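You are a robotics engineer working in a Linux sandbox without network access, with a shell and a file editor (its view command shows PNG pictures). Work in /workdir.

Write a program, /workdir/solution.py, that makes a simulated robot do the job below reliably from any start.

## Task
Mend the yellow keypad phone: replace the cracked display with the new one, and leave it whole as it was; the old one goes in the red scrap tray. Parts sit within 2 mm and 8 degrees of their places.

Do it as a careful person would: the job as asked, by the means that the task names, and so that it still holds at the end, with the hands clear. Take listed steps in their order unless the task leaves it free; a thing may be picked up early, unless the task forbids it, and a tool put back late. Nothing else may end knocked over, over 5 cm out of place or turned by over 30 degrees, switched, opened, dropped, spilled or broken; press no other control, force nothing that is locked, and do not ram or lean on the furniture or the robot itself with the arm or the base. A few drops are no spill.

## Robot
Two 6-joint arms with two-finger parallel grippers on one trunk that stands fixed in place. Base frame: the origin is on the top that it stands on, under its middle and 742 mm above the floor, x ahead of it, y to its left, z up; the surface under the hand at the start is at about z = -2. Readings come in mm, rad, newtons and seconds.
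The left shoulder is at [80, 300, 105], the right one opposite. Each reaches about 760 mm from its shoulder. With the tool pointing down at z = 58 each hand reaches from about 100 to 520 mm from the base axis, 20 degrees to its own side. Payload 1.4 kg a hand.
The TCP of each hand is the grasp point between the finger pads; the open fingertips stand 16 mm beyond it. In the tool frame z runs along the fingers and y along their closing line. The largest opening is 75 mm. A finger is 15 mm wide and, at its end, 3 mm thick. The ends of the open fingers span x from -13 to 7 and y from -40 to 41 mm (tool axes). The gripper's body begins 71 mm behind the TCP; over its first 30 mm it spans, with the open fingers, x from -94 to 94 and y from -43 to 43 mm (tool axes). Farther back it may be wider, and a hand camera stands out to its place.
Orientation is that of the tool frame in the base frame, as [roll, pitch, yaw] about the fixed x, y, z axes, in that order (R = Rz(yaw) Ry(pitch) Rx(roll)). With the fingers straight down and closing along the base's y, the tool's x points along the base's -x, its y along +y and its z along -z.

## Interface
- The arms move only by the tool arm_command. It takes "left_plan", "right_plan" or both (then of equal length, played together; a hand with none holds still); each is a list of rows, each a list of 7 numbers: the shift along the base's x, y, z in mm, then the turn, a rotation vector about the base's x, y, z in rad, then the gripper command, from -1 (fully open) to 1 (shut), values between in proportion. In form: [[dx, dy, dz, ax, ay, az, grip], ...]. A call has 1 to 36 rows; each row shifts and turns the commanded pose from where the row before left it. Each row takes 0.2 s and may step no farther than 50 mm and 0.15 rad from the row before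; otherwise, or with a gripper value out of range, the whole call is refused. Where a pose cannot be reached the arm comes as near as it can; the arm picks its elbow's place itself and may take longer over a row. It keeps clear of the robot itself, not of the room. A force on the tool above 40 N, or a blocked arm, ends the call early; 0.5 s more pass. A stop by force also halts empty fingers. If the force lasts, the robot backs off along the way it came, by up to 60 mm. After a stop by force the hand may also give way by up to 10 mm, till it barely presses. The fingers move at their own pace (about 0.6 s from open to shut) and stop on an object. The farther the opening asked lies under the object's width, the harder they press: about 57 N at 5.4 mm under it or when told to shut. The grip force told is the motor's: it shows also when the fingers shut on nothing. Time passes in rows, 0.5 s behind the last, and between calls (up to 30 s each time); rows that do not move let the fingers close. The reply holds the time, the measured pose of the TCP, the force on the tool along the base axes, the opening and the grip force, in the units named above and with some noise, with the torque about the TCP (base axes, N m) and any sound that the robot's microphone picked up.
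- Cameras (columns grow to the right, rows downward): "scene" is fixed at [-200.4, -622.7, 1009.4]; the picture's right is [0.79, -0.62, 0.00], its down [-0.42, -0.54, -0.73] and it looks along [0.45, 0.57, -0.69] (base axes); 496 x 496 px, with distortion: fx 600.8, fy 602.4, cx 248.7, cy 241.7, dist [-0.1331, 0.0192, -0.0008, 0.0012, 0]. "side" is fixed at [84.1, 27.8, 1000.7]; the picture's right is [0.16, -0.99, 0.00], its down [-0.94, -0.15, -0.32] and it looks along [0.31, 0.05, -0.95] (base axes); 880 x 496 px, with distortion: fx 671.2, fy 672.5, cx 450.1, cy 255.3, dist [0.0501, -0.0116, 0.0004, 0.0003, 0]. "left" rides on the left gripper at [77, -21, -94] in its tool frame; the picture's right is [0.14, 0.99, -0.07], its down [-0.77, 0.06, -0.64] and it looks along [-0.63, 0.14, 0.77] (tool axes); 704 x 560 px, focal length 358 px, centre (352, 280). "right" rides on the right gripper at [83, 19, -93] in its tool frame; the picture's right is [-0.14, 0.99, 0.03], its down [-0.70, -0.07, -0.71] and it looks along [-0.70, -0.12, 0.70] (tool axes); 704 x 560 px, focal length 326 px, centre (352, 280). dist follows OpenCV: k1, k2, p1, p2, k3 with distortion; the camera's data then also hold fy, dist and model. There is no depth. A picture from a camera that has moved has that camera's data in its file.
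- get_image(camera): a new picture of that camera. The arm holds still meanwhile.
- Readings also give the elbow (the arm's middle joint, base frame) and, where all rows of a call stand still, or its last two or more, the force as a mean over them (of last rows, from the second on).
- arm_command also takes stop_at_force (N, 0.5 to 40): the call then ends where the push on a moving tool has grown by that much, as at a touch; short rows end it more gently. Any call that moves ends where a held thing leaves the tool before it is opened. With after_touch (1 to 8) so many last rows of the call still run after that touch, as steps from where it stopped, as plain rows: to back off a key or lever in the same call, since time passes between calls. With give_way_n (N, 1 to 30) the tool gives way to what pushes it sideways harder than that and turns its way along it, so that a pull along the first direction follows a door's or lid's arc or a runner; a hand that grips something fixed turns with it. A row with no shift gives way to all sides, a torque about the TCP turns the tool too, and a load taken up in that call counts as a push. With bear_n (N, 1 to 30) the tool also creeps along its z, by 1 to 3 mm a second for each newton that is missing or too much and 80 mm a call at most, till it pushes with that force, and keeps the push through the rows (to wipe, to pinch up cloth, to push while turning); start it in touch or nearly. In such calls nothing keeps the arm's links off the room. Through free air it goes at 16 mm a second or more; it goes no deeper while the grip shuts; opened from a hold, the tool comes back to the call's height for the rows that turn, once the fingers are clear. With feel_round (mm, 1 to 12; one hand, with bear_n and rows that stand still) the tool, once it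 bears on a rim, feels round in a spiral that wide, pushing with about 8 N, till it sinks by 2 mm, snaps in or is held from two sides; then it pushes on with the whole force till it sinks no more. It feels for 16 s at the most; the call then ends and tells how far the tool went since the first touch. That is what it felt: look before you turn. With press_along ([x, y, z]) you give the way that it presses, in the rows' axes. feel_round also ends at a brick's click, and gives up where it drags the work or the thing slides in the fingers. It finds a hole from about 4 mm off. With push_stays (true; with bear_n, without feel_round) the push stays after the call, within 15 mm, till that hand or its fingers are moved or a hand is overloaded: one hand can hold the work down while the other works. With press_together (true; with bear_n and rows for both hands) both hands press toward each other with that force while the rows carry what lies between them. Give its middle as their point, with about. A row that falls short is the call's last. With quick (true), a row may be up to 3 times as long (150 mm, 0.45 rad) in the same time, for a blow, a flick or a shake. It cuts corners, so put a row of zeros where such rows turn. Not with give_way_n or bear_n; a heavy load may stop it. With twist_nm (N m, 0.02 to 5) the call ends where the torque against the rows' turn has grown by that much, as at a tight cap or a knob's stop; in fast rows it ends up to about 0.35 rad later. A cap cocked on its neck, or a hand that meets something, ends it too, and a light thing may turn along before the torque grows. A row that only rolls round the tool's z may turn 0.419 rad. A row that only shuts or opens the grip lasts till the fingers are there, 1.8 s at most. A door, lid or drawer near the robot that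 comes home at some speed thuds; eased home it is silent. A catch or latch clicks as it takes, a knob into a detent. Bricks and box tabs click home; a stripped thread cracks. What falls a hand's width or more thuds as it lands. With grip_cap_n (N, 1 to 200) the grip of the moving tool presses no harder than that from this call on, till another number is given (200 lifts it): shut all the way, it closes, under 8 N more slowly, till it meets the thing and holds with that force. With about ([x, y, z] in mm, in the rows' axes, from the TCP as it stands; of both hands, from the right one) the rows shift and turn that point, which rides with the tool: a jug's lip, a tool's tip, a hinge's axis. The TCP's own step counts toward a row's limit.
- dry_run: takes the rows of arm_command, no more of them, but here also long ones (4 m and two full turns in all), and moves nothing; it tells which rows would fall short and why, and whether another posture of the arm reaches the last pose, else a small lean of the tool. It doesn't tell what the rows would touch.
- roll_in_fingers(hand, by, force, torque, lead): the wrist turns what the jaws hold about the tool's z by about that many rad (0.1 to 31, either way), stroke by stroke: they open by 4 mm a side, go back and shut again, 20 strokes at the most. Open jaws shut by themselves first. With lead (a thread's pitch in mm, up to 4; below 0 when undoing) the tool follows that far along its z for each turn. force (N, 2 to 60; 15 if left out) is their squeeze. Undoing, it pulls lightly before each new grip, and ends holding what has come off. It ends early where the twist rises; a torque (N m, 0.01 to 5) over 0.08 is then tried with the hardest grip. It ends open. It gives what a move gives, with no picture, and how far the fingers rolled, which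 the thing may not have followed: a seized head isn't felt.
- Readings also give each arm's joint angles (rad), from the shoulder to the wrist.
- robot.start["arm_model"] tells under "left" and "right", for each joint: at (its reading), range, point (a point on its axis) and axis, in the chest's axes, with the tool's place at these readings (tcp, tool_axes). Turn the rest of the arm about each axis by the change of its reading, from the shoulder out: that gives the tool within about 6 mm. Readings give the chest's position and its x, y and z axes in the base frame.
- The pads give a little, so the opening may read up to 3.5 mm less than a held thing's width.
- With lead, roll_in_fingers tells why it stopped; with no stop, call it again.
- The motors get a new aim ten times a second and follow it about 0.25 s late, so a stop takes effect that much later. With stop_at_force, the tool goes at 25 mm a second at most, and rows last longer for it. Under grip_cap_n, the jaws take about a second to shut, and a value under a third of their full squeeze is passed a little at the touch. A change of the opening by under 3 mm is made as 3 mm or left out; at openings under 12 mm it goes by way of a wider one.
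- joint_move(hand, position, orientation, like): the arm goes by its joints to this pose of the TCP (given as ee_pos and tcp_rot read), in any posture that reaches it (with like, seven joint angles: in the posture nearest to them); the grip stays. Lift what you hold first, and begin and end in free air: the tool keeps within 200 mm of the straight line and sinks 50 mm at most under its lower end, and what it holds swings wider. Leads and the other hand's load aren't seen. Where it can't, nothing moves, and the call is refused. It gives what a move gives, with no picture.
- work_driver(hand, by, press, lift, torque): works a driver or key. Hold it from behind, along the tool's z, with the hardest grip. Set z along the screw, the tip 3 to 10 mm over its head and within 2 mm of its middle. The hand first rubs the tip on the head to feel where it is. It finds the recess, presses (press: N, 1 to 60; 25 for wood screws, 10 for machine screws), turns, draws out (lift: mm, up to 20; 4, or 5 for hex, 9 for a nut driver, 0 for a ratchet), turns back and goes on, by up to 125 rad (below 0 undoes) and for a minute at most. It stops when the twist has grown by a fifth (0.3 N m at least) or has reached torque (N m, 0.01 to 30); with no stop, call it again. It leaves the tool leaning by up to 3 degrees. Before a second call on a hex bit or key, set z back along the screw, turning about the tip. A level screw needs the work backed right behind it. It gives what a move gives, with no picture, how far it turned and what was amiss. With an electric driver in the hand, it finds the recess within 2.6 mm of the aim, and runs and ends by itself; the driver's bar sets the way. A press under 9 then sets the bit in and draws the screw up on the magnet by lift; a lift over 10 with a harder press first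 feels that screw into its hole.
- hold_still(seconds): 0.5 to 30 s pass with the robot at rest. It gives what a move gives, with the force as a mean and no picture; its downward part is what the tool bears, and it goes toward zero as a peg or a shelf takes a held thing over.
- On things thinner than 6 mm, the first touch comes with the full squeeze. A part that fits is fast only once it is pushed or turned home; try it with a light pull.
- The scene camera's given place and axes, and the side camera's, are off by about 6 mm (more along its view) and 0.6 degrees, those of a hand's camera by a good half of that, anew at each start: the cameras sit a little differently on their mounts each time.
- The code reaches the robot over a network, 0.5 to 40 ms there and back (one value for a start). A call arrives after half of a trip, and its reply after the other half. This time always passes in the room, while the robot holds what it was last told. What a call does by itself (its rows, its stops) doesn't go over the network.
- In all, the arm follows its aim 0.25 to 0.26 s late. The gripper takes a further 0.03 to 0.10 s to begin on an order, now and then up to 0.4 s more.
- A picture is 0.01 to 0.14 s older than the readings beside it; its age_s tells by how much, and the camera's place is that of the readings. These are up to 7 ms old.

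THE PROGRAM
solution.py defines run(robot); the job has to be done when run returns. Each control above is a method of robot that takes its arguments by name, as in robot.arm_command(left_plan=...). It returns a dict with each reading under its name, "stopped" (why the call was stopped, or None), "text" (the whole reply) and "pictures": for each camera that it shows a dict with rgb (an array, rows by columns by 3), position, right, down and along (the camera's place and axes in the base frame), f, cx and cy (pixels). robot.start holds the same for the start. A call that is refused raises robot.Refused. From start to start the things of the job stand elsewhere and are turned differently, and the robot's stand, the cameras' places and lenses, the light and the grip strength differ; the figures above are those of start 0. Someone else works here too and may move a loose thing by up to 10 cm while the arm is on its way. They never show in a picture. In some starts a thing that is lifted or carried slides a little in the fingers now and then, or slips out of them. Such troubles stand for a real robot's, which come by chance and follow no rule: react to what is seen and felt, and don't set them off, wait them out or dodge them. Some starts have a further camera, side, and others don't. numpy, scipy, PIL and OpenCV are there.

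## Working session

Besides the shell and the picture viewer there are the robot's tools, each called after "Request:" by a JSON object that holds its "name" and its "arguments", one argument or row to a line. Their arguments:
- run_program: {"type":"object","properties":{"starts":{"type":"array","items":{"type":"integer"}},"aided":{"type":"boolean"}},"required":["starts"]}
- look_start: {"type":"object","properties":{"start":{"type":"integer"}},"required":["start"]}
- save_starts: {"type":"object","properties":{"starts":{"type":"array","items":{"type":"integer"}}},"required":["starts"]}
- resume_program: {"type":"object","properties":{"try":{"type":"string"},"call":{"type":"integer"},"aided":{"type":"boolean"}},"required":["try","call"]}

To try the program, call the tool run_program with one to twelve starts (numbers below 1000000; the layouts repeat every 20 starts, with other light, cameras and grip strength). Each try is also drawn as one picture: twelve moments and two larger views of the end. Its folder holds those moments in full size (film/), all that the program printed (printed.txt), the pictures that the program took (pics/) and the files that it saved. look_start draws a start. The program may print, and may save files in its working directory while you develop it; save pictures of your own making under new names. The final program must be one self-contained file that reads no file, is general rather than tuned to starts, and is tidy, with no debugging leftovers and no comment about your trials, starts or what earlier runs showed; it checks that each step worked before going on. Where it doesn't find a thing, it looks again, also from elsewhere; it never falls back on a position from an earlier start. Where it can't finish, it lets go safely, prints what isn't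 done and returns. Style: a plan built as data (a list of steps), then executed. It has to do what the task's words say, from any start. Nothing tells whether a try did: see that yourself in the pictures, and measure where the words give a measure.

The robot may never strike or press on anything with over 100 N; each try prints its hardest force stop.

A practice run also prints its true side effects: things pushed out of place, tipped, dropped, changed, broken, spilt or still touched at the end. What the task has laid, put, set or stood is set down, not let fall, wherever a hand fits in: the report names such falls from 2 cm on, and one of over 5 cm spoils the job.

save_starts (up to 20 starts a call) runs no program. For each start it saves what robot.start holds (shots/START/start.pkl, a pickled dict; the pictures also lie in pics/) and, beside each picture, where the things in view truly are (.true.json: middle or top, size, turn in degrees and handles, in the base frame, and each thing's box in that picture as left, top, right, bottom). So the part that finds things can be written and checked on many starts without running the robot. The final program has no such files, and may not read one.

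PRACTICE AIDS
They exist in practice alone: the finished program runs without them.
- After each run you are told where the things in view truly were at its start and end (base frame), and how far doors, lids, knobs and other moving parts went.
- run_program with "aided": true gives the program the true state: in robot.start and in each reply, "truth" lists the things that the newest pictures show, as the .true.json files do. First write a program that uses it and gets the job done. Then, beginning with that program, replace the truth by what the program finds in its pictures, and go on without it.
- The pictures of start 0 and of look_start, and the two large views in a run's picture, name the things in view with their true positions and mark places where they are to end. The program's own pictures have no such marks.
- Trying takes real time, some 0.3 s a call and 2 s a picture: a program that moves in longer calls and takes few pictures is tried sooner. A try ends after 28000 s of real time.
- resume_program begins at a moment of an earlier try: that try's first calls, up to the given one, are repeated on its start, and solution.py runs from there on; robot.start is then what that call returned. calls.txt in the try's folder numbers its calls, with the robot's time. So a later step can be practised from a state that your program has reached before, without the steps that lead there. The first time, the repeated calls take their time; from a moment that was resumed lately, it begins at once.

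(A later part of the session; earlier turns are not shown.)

View /workdir/tmp/m.png

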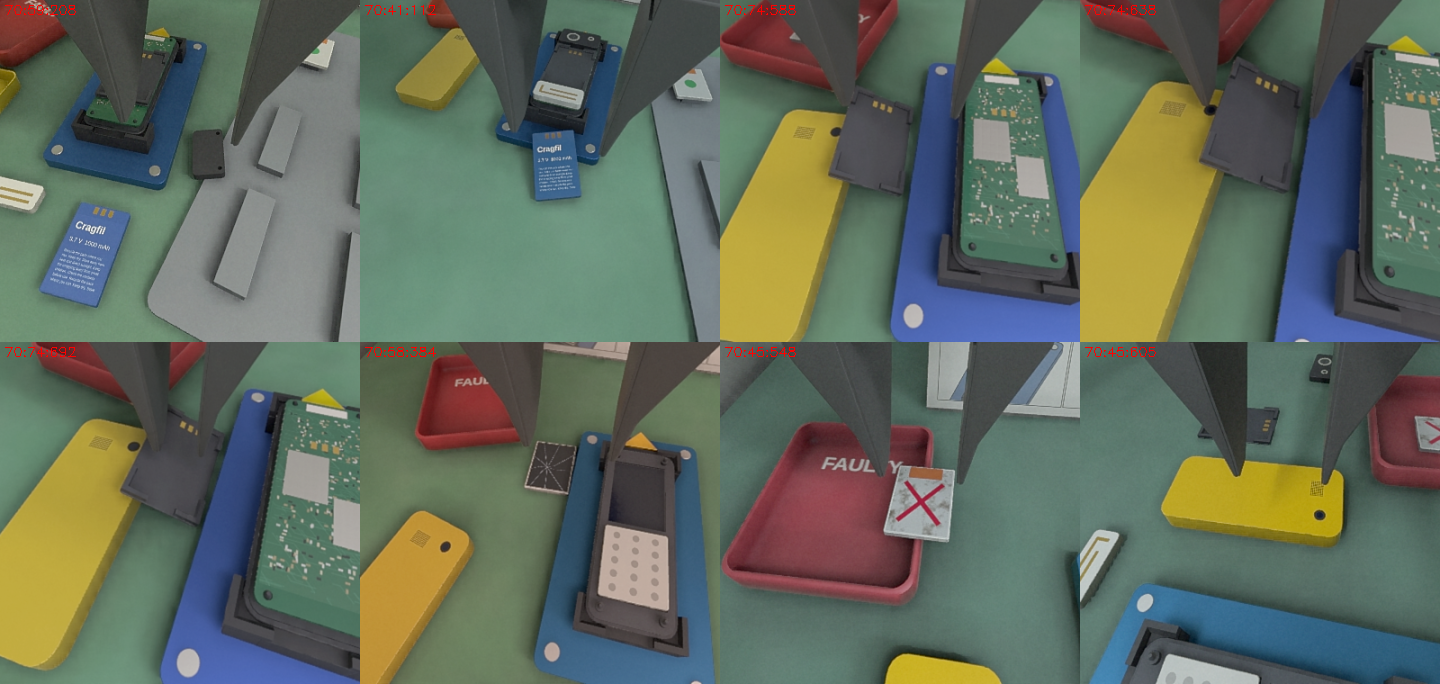

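```bash
cd /workdir && ./build.sh && wc -l prog/*.py && cat prog/a_head.py prog/b_models.py
```

```text
  110 prog/a_head.py
  192 prog/b_models.py
  274 prog/c_vision.py
  175 prog/d_arm.py
  896 prog/e_work.py
   70 prog/z_debug.py
 1717 total
"""Replace the cracked display of the yellow keypad phone.

The left hand does the whole job under its own camera.  Things are found by
matching simple solid models to the picture, and since the arm's readings are
off by millimetres and degrees, every exact move is corrected by what is seen.

Lengths are in mm, angles in rad, forces in N.  A pose is a 4x4 matrix.  The
"hand" frame lies between the fingertips; it has the base's axes when the
fingers point straight down.
"""
from collections import namedtuple
from contextlib import suppress
from dataclasses import dataclass
from types import SimpleNamespace

import cv2
import numpy as np
from numpy.linalg import inv, norm
from scipy.spatial.transform import Rotation

# Each step is a method of Job and what it works on.
PLAN = [
    ("calibrate", "camera"),
    ("measure", "phone"),
    ("survey", "bench"),
    ("park", "cover"),
    ("park", "battery"),
    ("park", "antenna"),
    ("park", "speaker"),
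    ("park", "cradle"),
    ("park", "board"),
    ("scrap", "cracked display"),
    ("lay_in", "new display"),
    ("mount", "board"),
    ("snap_on", "cradle"),
    ("snap_on", "speaker"),
    ("snap_on", "antenna"),
    ("mount", "battery"),
    ("snap_on", "cover"),
]
ATTEMPTS = 10


class Mishap(Exception):
    """A step did not work out; it may be tried again."""


# ---------------------------------------------------------------- poses

def pose(position=(0, 0, 0), turn=(0, 0, 0)):
    """Pose from a position and a rotation vector or matrix."""
    turn = np.asarray(turn, float)
    result = np.eye(4)
    result[:3, :3] = turn if turn.ndim == 2 else cv2.Rodrigues(turn)[0]
    result[:3, 3] = position
    return result


def pose_from_axes(position, axes):
    return pose(position, Rotation.from_matrix(np.transpose(axes)).as_matrix())


def apply(frame, points):
    return np.asarray(points, float) @ frame[:3, :3].T + frame[:3, 3]


def difference(to, origin):
    """Shift and rotation vector, in base axes, that lead from origin to `to`."""
    turn = Rotation.from_matrix(to[:3, :3] @ origin[:3, :3].T)
    return np.r_[to[:3, 3] - origin[:3, 3], turn.as_rotvec()]


def offset(frame, origin):
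    """Shift and rotation vector of a frame in the axes of origin."""
    return difference(inv(origin) @ frame, np.eye(4))


def shifted(frame, step):
    return pose(frame[:3, 3] + step[:3], (pose(turn=step[3:]) @ frame)[:3, :3])


def raised(frame, height):
    return pose((0, 0, height)) @ frame


def at_height(frame, z):
    return raised(frame, z - frame[2, 3])


def heading(frame):
    return np.arctan2(frame[1, 0], frame[0, 0])


def levelled(frame):
    return pose(frame[:3, 3], (0, 0, heading(frame)))


def reversed_ends(frame):
    return frame @ pose(turn=(0, 0, np.pi))


def tilt(frame):
    return np.arccos(min(frame[2, 2], 1))


def distance(a, b):
    """Distance between two frames, seen from above."""
    return norm(a[:2, 3] - b[:2, 3])


# ---------------------------------------------------------------- models

# Only the differences between these colours are used, so a cast does no harm.
COLOURS = {
    "ground": (98, 127, 116), "blue": (30, 58, 115), "steel": (150, 155, 155),
    "black": (36, 38, 40), "slate": (62, 64, 70), "grey": (140, 145, 142),
    "white": (185, 190, 188), "yellow": (180, 140, 25), "gold": (135, 110, 50),
    "orange": (160, 95, 30), "red": (138, 40, 30), "green": (45, 135, 80),
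    "board": (30, 100, 60), "battery": (58, 87, 143), "finger": (40, 46, 45),
    "rib": (108, 140, 128), "half shade": (90, 117, 107), "shade": (78, 102, 93),
    "plastic": (78, 78, 81),
}

# A convex solid.  Its outline counts by `weight`; higher layers hide lower ones.
Solid = namedtuple("Solid", "corners colour weight layer moves", defaults=(1, 0, False))


def prism(outline, z0, z1):
    return np.array([(x, y, z) for z in (z0, z1) for x, y in outline], float)


def slab(x0, x1, half_width, z0, z1, radius=0.0, y=0.0):
    """Box with rounded upright edges."""
    side = half_width - radius
    centres = [(x1 - radius, side), (x0 + radius, side),
               (x0 + radius, -side), (x1 - radius, -side)]
    arc = np.linspace(0, np.pi / 2, 6 if radius else 1)
    return prism([(cx + radius * np.cos(a), y + cy + radius * np.sin(a))
                  for k, (cx, cy) in enumerate(centres) for a in arc + k * np.pi / 2], z0, z1)


def disc(x, y, radius, z, thickness=0.0):
    return slab(x - radius, x + radius, radius, z - thickness, z, radius, y)


def layer(number, *solids):
    return [Solid(*solid)._replace(layer=number) for solid in solids]


# The phone's parts as they sit in the jig, at nominal size: the origin is on the
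# table under the phone's middle, and x points to the jig's arrow.
JIG = layer(
    0,
    (slab(-79.9, 79.4, 45.3, 0, 10.05, 5.8), "blue"),
    *[(disc(x, y, 3.9, 10.85, 0.8), "steel", 2) for x in (-71, 71.1) for y in (-36.55, 36.55)],
    (prism([(61, 11), (61, -11), (79, 0)], 10, 20), "yellow", 0),
    (slab(43.2, 59.4, 27.8, 10.05, 27.6), "black", 0.5),
    (slab(-50, 50, 20, 10.05, 27.6), "black", 0),
    (slab(-59.4, -43.2, 27.8, 10.05, 27.6), "black"))
FRONT = layer(
    1,
    (slab(-55, 55, 23.5, 23.6, 26, 8), "black", 0),
    (slab(-43, -5, 18, 28.8, 29.6, 1.5), "white"),
    *[(disc(-37.9 + 7 * i, y, 2, 29.6), "grey", 0.3) for i in range(5) for y in (-11, 0, 11)])
DISPLAY = layer(
    2,
    (slab(-1.05, 42.75, 17.05, 26.35, 30.15, 1), "white"),
    (slab(-1.06, -1.06, 16.5, 26.35, 29.25), "grey", 0.5),
    (slab(34.5, 42.75, 10, 30.15, 30.15), "orange"))
GREEN_DOT = layer(2, (disc(18.5, 0, 5.8, 30.15), "green"))
RED_CROSS = layer(2, *[
    (prism([(5.5, 10.1 * s), (7.2, 12 * s), (31.9, -10.1 * s), (30.2, -12 * s)], 30.15, 30.15),
     "red") for s in (1, -1)])
BOARD = layer(
    3,
    (slab(-51.5, 51.5, 20.5, 30.4, 31.55, 4.3), "board"),
    (slab(44.2, 49.5, 10, 31.55, 31.55), "white", 2),
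    (slab(-8, 16, 9, 31.55, 31.55, y=7), "grey", 2),
    (slab(-24, -4, 6.5, 31.55, 31.55, y=-11), "grey", 2))
CRADLE = layer(
    5,
    (slab(-33.3, 27.3, 20.5, 31.55, 32.7), "plastic"),
    *[(slab(x, x + 2, 6.6, 31.55, 34.8, y=y), "plastic") for x in (-33.3, 25.3) for y in (-13.9, 13.9)],
    *[(slab(x, x + 13.6, 1, 31.55, 34.8, y=y), "plastic") for x in (-33.3, 13.7) for y in (-19.5, 19.5)],
    *[(slab(17.9, 22.25, 1.4, 32.8, 32.8, y=y), "gold", 2) for y in (-5, 0, 5)])
BATTERY = layer(
    6,
    (slab(-29.4, 23.4, 16.95, 32.7, 38.1, 1), "battery"),
    *[(slab(17.8, 22.1, 1.5, 38.1, 38.1, y=y), "gold") for y in (-5, 0, 5)])
SPEAKER = layer(
    4,
    (slab(28, 51.2, 20.35, 32.3, 37.85, 3), "black"),
    (disc(38.95, 7, 6.6, 37.85), "steel"),
    (disc(38.95, 7, 4.9, 37.85), "slate"),
    (disc(41.95, -11, 3.1, 37.85), "steel"),
    (disc(41.95, -11, 1.7, 37.85), "black"))
ANTENNA = layer(
    7,
    (slab(-51.6, -34.55, 20.5, 31.55, 37.7, 3.1), "white"),
    (slab(-51.61, -51.61, 17.5, 31.55, 37.6), "grey", 0.5),
    (slab(-48, -46, 16, 37.8, 37.8), "gold"),
    (slab(-48, -39, 1, 37.8, 37.8, y=15), "gold"),
    (slab(-43, -41, 12, 37.8, 37.8, y=-4), "gold"))
COVER = layer(
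    8,
    (slab(-55, 55, 23.57, 25.6, 39.8, 8), "yellow"),
    (disc(42.15, -10.95, 3.25, 39.8), "black"))

# The tray and a rib of the parts mat, each about the middle of the face that bears things.
TRAY = layer(0, (slab(-49, 49, 52, -4, 17, 9), "red"))
RIB = layer(
    0,
    (slab(-35, 35, 15, 0, 0, 5), "half shade"),
    (slab(-32, 32, 12, 0, 0, 3), "shade"),
    (slab(-29, 29, 8.8, 0, 0), "rib"))
RIB_ON_MAT = layer(0, RIB[-1], (slab(-54, 134, 42, -11, -8), "rib"))
MAT_ROUND_RIB = np.array([250, 36])     # how far the mat may extend along and across a rib

# One finger in the hand frame, with its inner face at y = 0, and the gripper above it.
FINGER = np.array([
    (-5.6, 0, 0), (-5.9, 2.7, -0.1), (5.7, 0, 0.2), (12.7, 0, 8.8), (19.1, 0.1, 16.1),
    (-5.9, 0.5, 27.8), (-6, 7.55, 27.3), (-6, 23.7, 65.8), (-6, 3, 72.8), (56.7, 2.65, 58.2)])
FINGER_ROOT = np.vstack([FINGER[7:] - (0, 0, 5), slab(-15, 61, 20, 78, 82, y=17)])
GRIPPER_BODY = slab(-21, 81, 60, 78, 101)


def hand_model(opening):
    pieces = ((FINGER[:7], 1), (FINGER[4:], 1), (FINGER_ROOT, 0))
    fingers = [((corners + (0, opening / 2, 0)) * (1, side, 1), "finger", weight)
               for side in (-1, 1) for corners, weight in pieces]
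    return layer(99, *fingers, (GRIPPER_BODY, "finger", 0))


def placed(solids, frame, moves=False):
    return [s._replace(corners=apply(frame, s.corners), moves=moves) for s in solids]


@dataclass(eq=False)
class Thing:
    """Something on the bench.  Its pose is that of the model's point `origin`."""
    name: str
    model: list
    origin: tuple = (0, 0, 0)
    rests_at: float = 0.0       # usual height of the origin above the table
    handle: tuple = (0, 0, 0)   # where the fingertips go in a good grip
    leeway: float = 0.0         # by how much that height may be missed
    squeeze: float = 0.0
    pull: float = 0.0           # the most that it takes to open the catch of its seat, if any
    prying: float = 0.0         # torque (N mm) that lifts one side first during that pull
    entry: float = 0.0          # height above its seat at which it is clear of it
    rib_places: tuple = (0,)    # where along a rib it may be laid
    seated: bool = False
    fallen: bool = False
    misses: int = 0             # grips that have failed since it was last lifted
    tried: tuple = ()           # places (middle, radius) where it lay or was to go since then
    load: tuple = ()            # parts that have come along with it
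    scale: float = 1.0
    pose: np.ndarray = None

    @property
    def solids(self):
        """The model about its origin; a loose part hides all that are seated."""
        return [s._replace(corners=(s.corners - self.origin) * self.scale,
                           layer=s.layer * (1 if self.seated else 10))
                for thing in (self, *self.load) for s in thing.model]

    @property
    def grip(self):
        return pose(np.multiply(self.handle, self.scale))

    @property
    def is_thin(self):
        return self.extent[2] < 2

    @property
    def extent(self):
        """Half length, half width and height."""
        return (np.vstack([s.corners for s in self.model]).max(axis=0) - self.origin) * self.scale


def phone_parts():
    """The inner parts are pried off, because a pull at either end lifts the whole phone."""
    display = dict(origin=(20.85, 0, 26.35), handle=(0, 0, 1.7), leeway=0.8, squeeze=18, entry=4)
    pried = dict(squeeze=45, pull=15, prying=-1700, entry=6, seated=True)
    module = dict(handle=(0, 0, 2.4), leeway=2, rib_places=(-16, 16), **pried)
    return [
        Thing("cover", COVER, (0, 0, 25.6), handle=(0, 0, 5.5), leeway=3, squeeze=45, pull=38,
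              entry=16, rib_places=(-14,), seated=True),
        Thing("battery", BATTERY, (-3, 0, 32.7), handle=(0, 0, 2.3), leeway=1.7, squeeze=25,
              entry=7, rib_places=(-14, 14), seated=True),
        Thing("antenna", ANTENNA, (-43.1, 0, 31.55), **module),
        Thing("speaker", SPEAKER, (39.6, 0, 31.9), **module),
        Thing("cradle", CRADLE, (-3, 0, 31.55), handle=(22.5, 0, 0.7), leeway=0.8,
              rib_places=(-14, 14), **pried),
        Thing("board", BOARD, (0, 0, 30.4), handle=(-2, 0, -1.6), leeway=1.2, squeeze=22, entry=7,
              seated=True),
        Thing("front", FRONT, seated=True),
        Thing("cracked display", DISPLAY + RED_CROSS, seated=True, **display),
        Thing("new display", DISPLAY + GREEN_DOT, rests_at=11, **display),
    ]
```

```bash
cd /workdir && cat prog/c_vision.py prog/d_arm.py
```

```text
# ---------------------------------------------------------------- vision

# Halves the part of a colour difference that light and shade can explain.
HUE_FIRST = np.eye(3, dtype=np.float32) - np.float32(0.5 / 3)


def tone(rgb):
    """Colour on a scale where differences do not depend on exposure or cast."""
    return np.log(np.asarray(rgb, np.float32) + 12) @ HUE_FIRST


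class View:
    """A picture together with the pose of the camera that took it."""

    def __init__(self, picture, camera):
        self.camera = camera
        self.image = cv2.GaussianBlur(np.asarray(picture["rgb"], np.float32), (0, 0), 0.7)
        self.size = np.array(self.image.shape[1::-1])
        self.focal = float(picture["f"])
        self.centre = np.array([picture["cx"], picture["cy"]]) - 0.5

    def project(self, points):
        """Pixels and depths of points."""
        local = apply(inv(self.camera), points)
        depth = np.maximum(local[..., 2], 1)
        return local[..., :2] / depth[..., None] * self.focal + self.centre, depth

    def inside(self, pixels, margin=4):
        return ((pixels > margin) & (pixels < self.size - 1 - margin)).all(axis=-1)

    def colours(self, pixels):
        return cv2.remap(self.image, pixels.astype(np.float32), None, cv2.INTER_LINEAR,
                         borderMode=cv2.BORDER_REPLICATE)

    def paint(self, solids):
        """Function that tells which solid (counted from 1) is seen at given pixels."""
        labels = np.zeros(self.size[::-1], np.uint8)
        for number, solid in enumerate(solids, 1):
            pixels, depth = self.project(solid.corners)
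            if depth.max() > 15:
                fill(labels, pixels, number)

        def seen_at(pixels):
            index = np.clip(np.round(pixels), 0, self.size - 1).astype(int)
            return labels[index[..., 1], index[..., 0]]
        return seen_at

    def ground_plan(self, points, screens):
        """Tones at a grid of points, and which of them are not hidden by the screens."""
        pixels, depth = self.project(points)
        visible = self.inside(pixels) & (depth > 15) & (self.paint(screens)(pixels) == 0)
        visible = cv2.erode(visible.astype(np.uint8), np.ones((3, 3), np.uint8)) > 0
        return tone(self.colours(pixels)), visible


def fill(image, points, value):
    hull = cv2.convexHull(points.astype(np.float32))
    cv2.fillConvexPoly(image, np.round(hull * 16).astype(np.int32), value, cv2.LINE_8, 4)


def outline(view, scene, spacing=4.0):
    """Visible points on the outlines of the solids that move, with the contrast expected there."""
    scene = sorted(scene, key=lambda solid: solid.layer)
    rows = [np.zeros((0, 7))]
    for number, solid in enumerate(scene, 1):
        if not (solid.moves and solid.weight):
            continue
        pixels, depth = view.project(solid.corners)
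        if depth.min() < 15:
            continue
        first = cv2.convexHull(pixels.astype(np.float32), returnPoints=False)[:, 0]
        second = np.roll(first, -1)
        sides = pixels[second] - pixels[first]
        lengths = norm(sides, axis=1) + 1e-9
        run = np.r_[0, np.cumsum(lengths)]
        count = int(np.clip(run[-1] / spacing, 12, 400))
        along = (np.arange(count) + 0.5) * run[-1] / count
        side = np.searchsorted(run, along) - 1
        a, b, share = first[side], second[side], (along - run[side]) / lengths[side]
        share = (share * depth[a] / (share * depth[a] + (1 - share) * depth[b]))[:, None]
        rows.append(np.c_[solid.corners[a] * (1 - share) + solid.corners[b] * share,
                          sides[side, ::-1] * (1, -1) / lengths[side, None],
                          np.tile((number, solid.weight), (count, 1))])
    rows = np.vstack(rows)
    points, normals, own = rows[:, :3], rows[:, 3:5], rows[:, 5].astype(int)
    pixels = view.project(points)[0]
    seen_at = view.paint(scene)
    deep, within, beside, beyond = (seen_at(pixels + d * normals) for d in (-2.5, -1, 2, 3.5))
    tones = tone([COLOURS["ground"]] + [COLOURS[solid.colour] for solid in scene])
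    contrast = tones[beside] - tones[own]
    strength = norm(contrast, axis=1)
    keep = ((deep <= own) & (within == own) & (beside < own) & (beyond < own)
            & view.inside(pixels) & (strength > 0.15))
    return SimpleNamespace(points=points[keep], pixels=pixels[keep], normals=normals[keep],
                           weights=rows[keep, 6], strength=strength[keep], view=view,
                           contrast=contrast[keep] / strength[keep, None])


def edges_nearby(line, reach):
    """Offsets and qualities of the picture's edges along each normal of an outline."""
    steps = np.arange(-reach - 2, reach + 3.0)
    pixels = line.pixels[:, None] + steps[:, None] * line.normals[:, None]
    tangents = line.normals[:, None, ::-1] * (1, -1)
    profile = sum(line.view.colours(pixels + d * tangents) for d in (-1.3, 0, 1.3)) / 3
    slope = norm(profile[:, 2:] - profile[:, :-2], axis=2)
    before, here, after = slope[:, :-2], slope[:, 1:-1], slope[:, 2:]
    change = tone(profile[:, 4:]) - tone(profile[:, :-4])
    wanted = np.einsum("nkc,nc->nk", change, line.contrast)
    quality = ((here >= before) & (here > after) & (here > 5)) * 1.0
    quality *= np.clip((wanted - 0.04) / np.minimum(0.45 * line.strength[:, None], 0.3), 0, 1)
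    quality *= np.clip(2 * wanted / (norm(change, axis=2) + 1e-6) - 0.4, 0, 1)
    fraction = 0.5 * (before - after) / np.minimum(before - 2 * here + after, -1e-6)
    return steps[2:-2] + np.clip(fraction, -0.5, 0.5), quality


def edges_afar(line, reach):
    """Like edges_nearby, from the shift, turn and zoom that suit the whole outline best."""
    tones = tone(cv2.GaussianBlur(line.view.image, (0, 0), 1.3))
    slopes = np.dstack([cv2.Sobel(tones, -1, 1, 0), cv2.Sobel(tones, -1, 0, 1)]) / 8
    spokes = (line.pixels - line.pixels.mean(axis=0)) @ (1, 1j)
    changes = 0.035 * (np.arange(-2, 3) if reach > 30 else np.arange(-1, 2))
    warps = np.array([spokes * (zoom + 1j * turn) for zoom in changes for turn in changes])
    warps = np.stack([warps.real, warps.imag], axis=-1)
    half, rim = reach // 2, int(np.abs(warps).max() / 2) + 1
    size, pad = 2 * half + 1, 2 * (half + rim)
    slopes = np.pad(slopes, ((pad, pad), (pad, pad), (0, 0)))
    probes = (line.normals[:, :, None] * line.contrast[:, None]).reshape(-1, 6).astype(np.float32)
    corners = np.round(warps / 2).astype(int) + rim
    votes = np.zeros((len(warps), size, size), np.float32)
    for i, (u, v) in enumerate(np.round(line.pixels).astype(int)):
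        window = slopes[v:v + 2 * pad + 1:2, u:u + 2 * pad + 1:2]
        vote = np.clip(window @ probes[i] / 0.05 - 0.1, 0, 1) * float(line.weights[i])
        for tally, (column, row) in zip(votes, corners[:, i]):
            tally += vote[row:row + size, column:column + size]
    best, row, column = np.unravel_index(votes.argmax(), votes.shape)
    moves = warps[best] + 2 * (np.array([column, row]) - half)
    return (moves * line.normals).sum(axis=1)[:, None], np.full((len(moves), 1), 1e5)


def fit(sights, pivot, spread, reach=0):
    """Move the solids that move until their outlines lie on the edges in the pictures.

    sights are pairs of a view and a scene; spread tells how far the solids may be
    expected to shift along and turn about the axes of pivot; reach is the width of
    the first search in pixels.  Gives the moved pivot and the share of the outline found.
    """
    prior = np.diag(np.asarray(spread, float) ** -2)
    stages = [(edges_afar, reach, 6, (1e3,) * 4)] if reach else []
    stages += [(edges_nearby, 7, 4, (6, 4, 3, 2, 2)), (edges_nearby, 4, 4, (2, 1.5, 1.2, 1.2))]
    frame = pivot
    for find_edges, width, spacing, blurs in stages:
        motion, matches = frame @ inv(pivot), []
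        for view, scene in sights:
            moved = [placed([s], motion, True)[0] if s.moves else s for s in scene]
            line = outline(view, moved, spacing)
            if len(line.points) < 15:
                return pivot, 0.0
            matches.append((line, apply(inv(frame), line.points), *find_edges(line, width)))
        for blur in blurs:
            matrix, pull, shares = prior.copy(), -prior @ offset(frame, pivot), []
            for line, local, offsets, quality in matches:
                view = line.view
                pixels, depth = view.project(apply(frame, local))
                misses = offsets - ((pixels - line.pixels) * line.normals).sum(axis=1)[:, None]
                trust = quality / (1 + (misses / blur) ** 2) ** 2
                best = np.arange(len(trust)), trust.argmax(axis=1)
                slope = np.c_[line.normals * view.focal,
                              -(line.normals * (pixels - view.centre)).sum(axis=1)]
                slope = slope / depth[:, None] @ (inv(view.camera) @ frame)[:3, :3]
                slope = np.c_[slope, np.cross(local, slope)]
                weighted = slope.T * trust[best] * line.weights / blur ** 2
                matrix += weighted @ slope
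                pull += weighted @ misses[best]
                found = (np.abs(misses[best]) < 1) & (quality[best] > 0.3)
                shares.append(np.average(found, weights=line.weights))
            step = np.linalg.solve(matrix, pull)
            frame = frame @ pose(step[:3], step[3:])
    return frame, float(np.mean(shares))


def fit_lying(view, solids, backdrop, guess, reach, rise=8.0, margin=0.03):
    """Like fit; a thing that was level stays so unless a tilt suits better by a margin."""
    def fit_from(pivot, lean):
        scene = backdrop + placed(solids, pivot, moves=True)
        return fit([(view, scene)], pivot, (12, 12, rise, lean, lean, 0.15), reach)

    level, share = fit_from(levelled(guess), 0.004)
    best, to_beat = (levelled(level), share), share + margin * (tilt(guess) < 0.035)
    for roll, enough in ((0, 1.0), (0.45, 0.85), (-0.45, 0.85)):
        if to_beat < enough:
            tilted, share = fit_from(guess @ pose(turn=(roll, 0, 0)), 0.15)
            if share > to_beat:
                best, to_beat = (tilted, share), share
    return best


def grid(centre, half, cell):
    """Level square grid of points; columns run along x and rows along y."""
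    steps = np.arange(-int(half / cell), int(half / cell) + 1) * cell
    x, y = np.meshgrid(steps, steps)
    return np.dstack([x, y, 0 * x]) + centre


def likely_places(view, solids, near, radius, turns, screens, count=3, cell=1.5):
    """Scores and poses, best first, where the colours look like these solids lying level."""
    points = grid(near[:3, 3], radius + np.abs(solids[0].corners).max() + 8, cell)
    image, visible = view.ground_plan(points, screens)
    if not visible.any():
        return []
    visible = visible.astype(np.float32)
    image = (image - image[visible > 0].mean(axis=0)) * visible[..., None]
    channels, energy = cv2.split(image), (image ** 2).sum(axis=2)
    ray = near[:3, 3] - view.camera[:3, 3]

    def sums(values, stencil):
        return cv2.filter2D(values, -1, np.ascontiguousarray(stencil, np.float32),
                            borderType=cv2.BORDER_CONSTANT)

    solids, scores = sorted(solids, key=lambda solid: solid.layer), []
    tones = tone([COLOURS["ground"]] + [COLOURS[solid.colour] for solid in solids])
    for turn in turns:
        shapes = [apply(pose(turn=(0, 0, heading(near) + turn)), s.corners) for s in solids]
        shapes = [(s[:, :2] - s[:, 2:] * ray[:2] / ray[2]) / cell for s in shapes]
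        half = int(np.abs(np.vstack(shapes)).max()) + 5
        labels = np.zeros((2 * half + 1, 2 * half + 1), np.uint8)
        for number, shape in enumerate(shapes, 1):
            fill(labels, shape + half, number)
        mask = cv2.dilate(labels, np.ones((7, 7), np.uint8)) > 0
        model = (tones[labels] - tones[labels[mask]].mean(axis=0)) * mask[..., None]
        area = np.maximum(sums(visible, mask), 1)
        both, of_image = 0, sums(energy, mask)
        of_model = sums(visible, (model ** 2).sum(axis=2))
        for channel, wanted in zip(channels, cv2.split(model)):
            image_sum, model_sum = sums(channel, mask), sums(visible, wanted)
            both += sums(channel, wanted) - image_sum * model_sum / area
            of_image -= image_sum ** 2 / area
            of_model -= model_sum ** 2 / area
        of_model = np.maximum(of_model, 0.6 * (model ** 2).sum())
        scores.append(both / np.sqrt(np.maximum(of_image, 0.1 * of_model) * of_model))
    best, which, places = np.max(scores, axis=0), np.argmax(scores, axis=0), []
    best[norm(points - near[:3, 3], axis=2) > radius] = 0
    for _ in range(count):
        peak = np.unravel_index(best.argmax(), best.shape)
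        frame = pose(points[peak], (0, 0, heading(near) + turns[which[peak]]))
        places.append((float(best[peak]), frame))
        best[norm(points - points[peak], axis=2) < 42] = 0
    return places


class TableMap:
    """Where the table showed its prevailing colour when it was last seen."""
    CELL = 3.0

    def __init__(self, middle):
        self.points = grid(middle, 330, self.CELL)
        self.tones = np.full(self.points.shape, np.nan)
        self.bare = np.zeros(self.points.shape[:2], bool)

    def update(self, view, screens):
        tones, visible = view.ground_plan(self.points, screens)
        visible &= norm(self.points - view.camera[:3, 3], axis=2) < 340
        self.tones[visible] = cv2.blur(tones, (3, 3))[visible]
        change = self.tones - np.nanmedian(self.tones, axis=(0, 1))
        hue_change = change - change.mean(axis=2, keepdims=True)
        self.bare = (norm(hue_change, axis=2) < 0.16) & (norm(change, axis=2) < 0.6)

    def is_bare(self, frame, half_length, half_width):
        x, y = np.meshgrid(np.linspace(-1, 1, 25) * half_length,
                           np.linspace(-1, 1, 17) * half_width)
        cells = (apply(frame, np.dstack([x, y, 0 * x])) - self.points[0, 0]) / self.CELL
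        cells = np.clip(np.round(cells), 0, len(self.bare) - 1).astype(int)
        return self.bare[cells[..., 1], cells[..., 0]].mean() > 0.985


# ---------------------------------------------------------------- arm

HAND_IN_TOOL = pose((1.4, 0, 15.8), np.diag([-1.0, 1.0, -1.0]))
FULL_OPENING = 75.0
STIFFNESS = np.array([80, 80, 80, 10, 10, 10]) * 1e3    # of the joints, N mm per rad
LEAST_BEND, STEADY_BEND = 0.5, 0.85     # of the elbow; a straighter one is not exact
SWAY = np.array([1, 1, -1, 1, 1, 1])    # neighbouring joints sway against each other


class Arm:
    """The left arm, in terms of hand poses as its motors read them.

    The joints are soft and stick.  On long moves their aims therefore run ahead by
    what friction takes, and on exact ones they sway by just enough to break loose.
    """

    def __init__(self, robot):
        self.robot = robot
        model = robot.start["arm_model"]["left"]
        chest = np.array(robot.start["chest position"])
        self.used = [i for i, (low, high) in enumerate(model["range"]) if high > low]
        self.zero = np.array(model["at"])[self.used]
        self.limits = np.array(model["range"])[self.used].T
        self.pivots = np.array(model["point"])[self.used] + chest
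        self.axes = [axis / norm(axis) for axis in np.array(model["axis"])[self.used]]
        self.rest = pose_from_axes(model["tcp"] + chest, model["tool_axes"]) @ HAND_IN_TOOL
        self.base = pose(self.pivots[0])
        self.sounds = ""
        self.sag = np.zeros(6)
        self.width = FULL_OPENING
        self.read(robot.start)
        self.goal = self.commanded = self.pose

    def read(self, reply):
        turn = Rotation.from_euler("xyz", reply["left_tcp_rot"]).as_matrix()
        self.pose = pose(reply["left_ee_pos"], turn) @ HAND_IN_TOOL
        self.joints = np.array(reply["left_joint angles"])[self.used]
        self.opening, self.squeeze = reply["left_opening"], reply["left_grip_force"]
        self.sounds += str(reply.get("heard", ""))

    def forward(self, joints):
        """Hand pose and Jacobian at these joint angles."""
        frame, axes, pivots = np.eye(4), [], []
        for axis, pivot, angle in zip(self.axes, self.pivots, joints - self.zero):
            axes.append(frame[:3, :3] @ axis)
            pivots.append(apply(frame, pivot))
            frame = frame @ pose(pivot, axis * angle) @ pose(-pivot)
        frame = frame @ self.rest
        return frame, np.c_[np.cross(axes, frame[:3, 3] - pivots), axes].T

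    def inverse(self, goal, joints=None):
        joints = self.joints if joints is None else joints
        for _ in range(40):
            frame, jacobian = self.forward(joints)
            step = np.linalg.lstsq(jacobian, difference(goal, frame), rcond=None)[0]
            if np.abs(step).max() < 1e-5:
                return joints
            joints = joints + step * min(1, 0.25 / np.abs(step).max())
            joints[2] = max(joints[2], self.limits[0, 2])
        raise Mishap("a place is out of reach")

    def reaches(self, goal, bend=LEAST_BEND):
        """Whether the pose leaves play in every joint and keeps the elbow bent."""
        try:
            joints = self.inverse(goal)
        except Mishap:
            return False
        return joints[2] > bend and np.all(np.abs(joints - self.limits.mean(axis=0))
                                           < np.ptp(self.limits, axis=0) / 2 - 0.06)

    def elbow(self, goal):
        """Where the elbow is when the hand has this pose."""
        point, angles = self.pivots[2], self.inverse(goal) - self.zero
        for i in (1, 0):
            point = apply(pose(self.pivots[i], self.axes[i] * angles[i]), point - self.pivots[i])
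        return point

    def leaned(self, goal, bend=LEAST_BEND):
        """The pose with the fingers pointed outward by as little as it takes to reach it."""
        for share in np.linspace(0, 1, 21):
            frame = goal @ pose(turn=(0, -0.6 * share, 0))
            if self.reaches(frame, bend + (LEAST_BEND - bend) * share ** 2):
                return frame
        raise Mishap("a place is out of reach")

    def bearing(self, frame):
        return np.arctan2(*(frame - self.base)[1::-1, 3])

    def friction(self, frame):
        """How far each joint's aim must lead before the joint moves."""
        shoulder = np.clip(4 + 0.09 * distance(frame, self.base), 19, 43)
        return np.array([15, shoulder, 23, 28, 25, 20]) / 1000

    def give(self):
        """Joint offsets that make the hand pull upward by 1 N, and their height in mm."""
        upward = self.forward(self.joints)[1][2]
        return upward / STIFFNESS, upward @ (upward / STIFFNESS)

    def path(self, goal, pace):
        """Poses and joint angles on an arc round the base, from the last goal to this one."""
        start, whole = self.goal, difference(goal, self.goal)
        count = int(max(norm(whole[:3]), 250 * norm(whole[3:])) / pace) + 1
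        polar = [(distance(f, self.base), self.bearing(f)) for f in (start, goal)]
        joints, way = self.joints, []
        for i, (radius, angle) in enumerate(np.linspace(*polar, count + 1)):
            frame = shifted(start, whole * i / count)
            frame[:2, 3] = self.base[:2, 3] + radius * np.array([np.cos(angle), np.sin(angle)])
            joints = self.inverse(frame, joints)
            way.append((frame, joints))
        self.goal = goal
        return way

    def play(self, aims, **options):
        rows, to_tool = [], inv(HAND_IN_TOOL)
        for aim in aims:
            aim = np.clip(aim + self.sag, self.limits[0] + 0.025, self.limits[1] - 0.025)
            frame = self.forward(aim)[0]
            step = difference(frame @ to_tool, self.commanded @ to_tool)
            count = int(max(norm(step[:3]) / 49, norm(step[3:]) / 0.148)) + 1
            rows += [[*map(float, step / count), self.grip_value()]] * count
            self.commanded = frame
        for first in range(0, len(rows), 36):
            self.send(rows[first:first + 36], **options)

    def send(self, rows, **options):
        reply = self.robot.arm_command(left_plan=rows, **options)
        self.read(reply)
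        if reply["stopped"]:
            self.goal = self.commanded = self.pose
            self.sag = np.clip(self.sag, -0.01, 0.01)
            raise Mishap(f"the arm stopped ({reply['stopped']})")

    def grip_value(self):
        return float(1 - 2 * self.width / FULL_OPENING)

    def grip(self, width, squeeze=200):
        self.width = min(width, FULL_OPENING)
        self.send([[0, 0, 0, 0, 0, 0, self.grip_value()]], grip_cap_n=squeeze)

    def travel(self, goal, pace=14):
        way = self.path(goal, pace)
        aims = [joints + 0.85 * self.friction(frame) * np.tanh((joints - before) / 5e-4)
                for (_, before), (frame, joints) in zip(way, way[1:])]
        self.play(aims + [aims[-1], aims[-1], way[-1][1]])

    def ease(self, goal, swing=(1.0, 1.0), strokes=2, pull=0.0, pace=2.5):
        """Creep to a pose, swaying, and sway on there; pull is an upward force to end with."""
        aims = [joints for _, joints in self.path(goal, pace)[1:]]
        swings = np.r_[np.ones(len(aims)), np.linspace(*swing, strokes)]
        swings *= (-1) ** np.arange(len(swings), 0, -1)
        aims = np.array(aims + [aims[-1]] * strokes) + pull * self.give()[0]
        swayed = aims + np.outer(swings, SWAY * self.friction(goal))
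        self.play([*np.repeat(swayed, 2, axis=0), aims[-1]])

    def tug(self, start, pull, roll=0.0):
        """Pull upward on something that keeps the hand at `start`; with a roll torque, rock it."""
        joints = self.inverse(start)
        torques = np.r_[0, 0, pull, roll * start[:3, 0]] @ self.forward(joints)[1]
        strokes = (-1, -1, 1, 1, 0) if roll else (0, 0)
        self.play(joints + torques / STIFFNESS + np.outer(strokes, SWAY * self.friction(start)))

    def settle(self, goal, tolerance=1.5):
        """Come to rest at a pose in free air, and learn how the joints sag there."""
        sag_before = self.sag
        for gain in (0.6, 0.4, *[0.25] * 6):
            self.ease(goal, swing=(1.15, 0.8), strokes=6)
            miss = self.inverse(goal) - self.inverse(self.pose)
            self.sag = np.clip(self.sag + gain * miss, -0.07, 0.07)
            if np.all(np.abs(offset(self.pose, goal)[:3]) < tolerance):
                return
        if norm(offset(self.pose, goal)[:3]) > 5.5:
            self.sag = sag_before
            raise Mishap("something is in the way of the hand")
```

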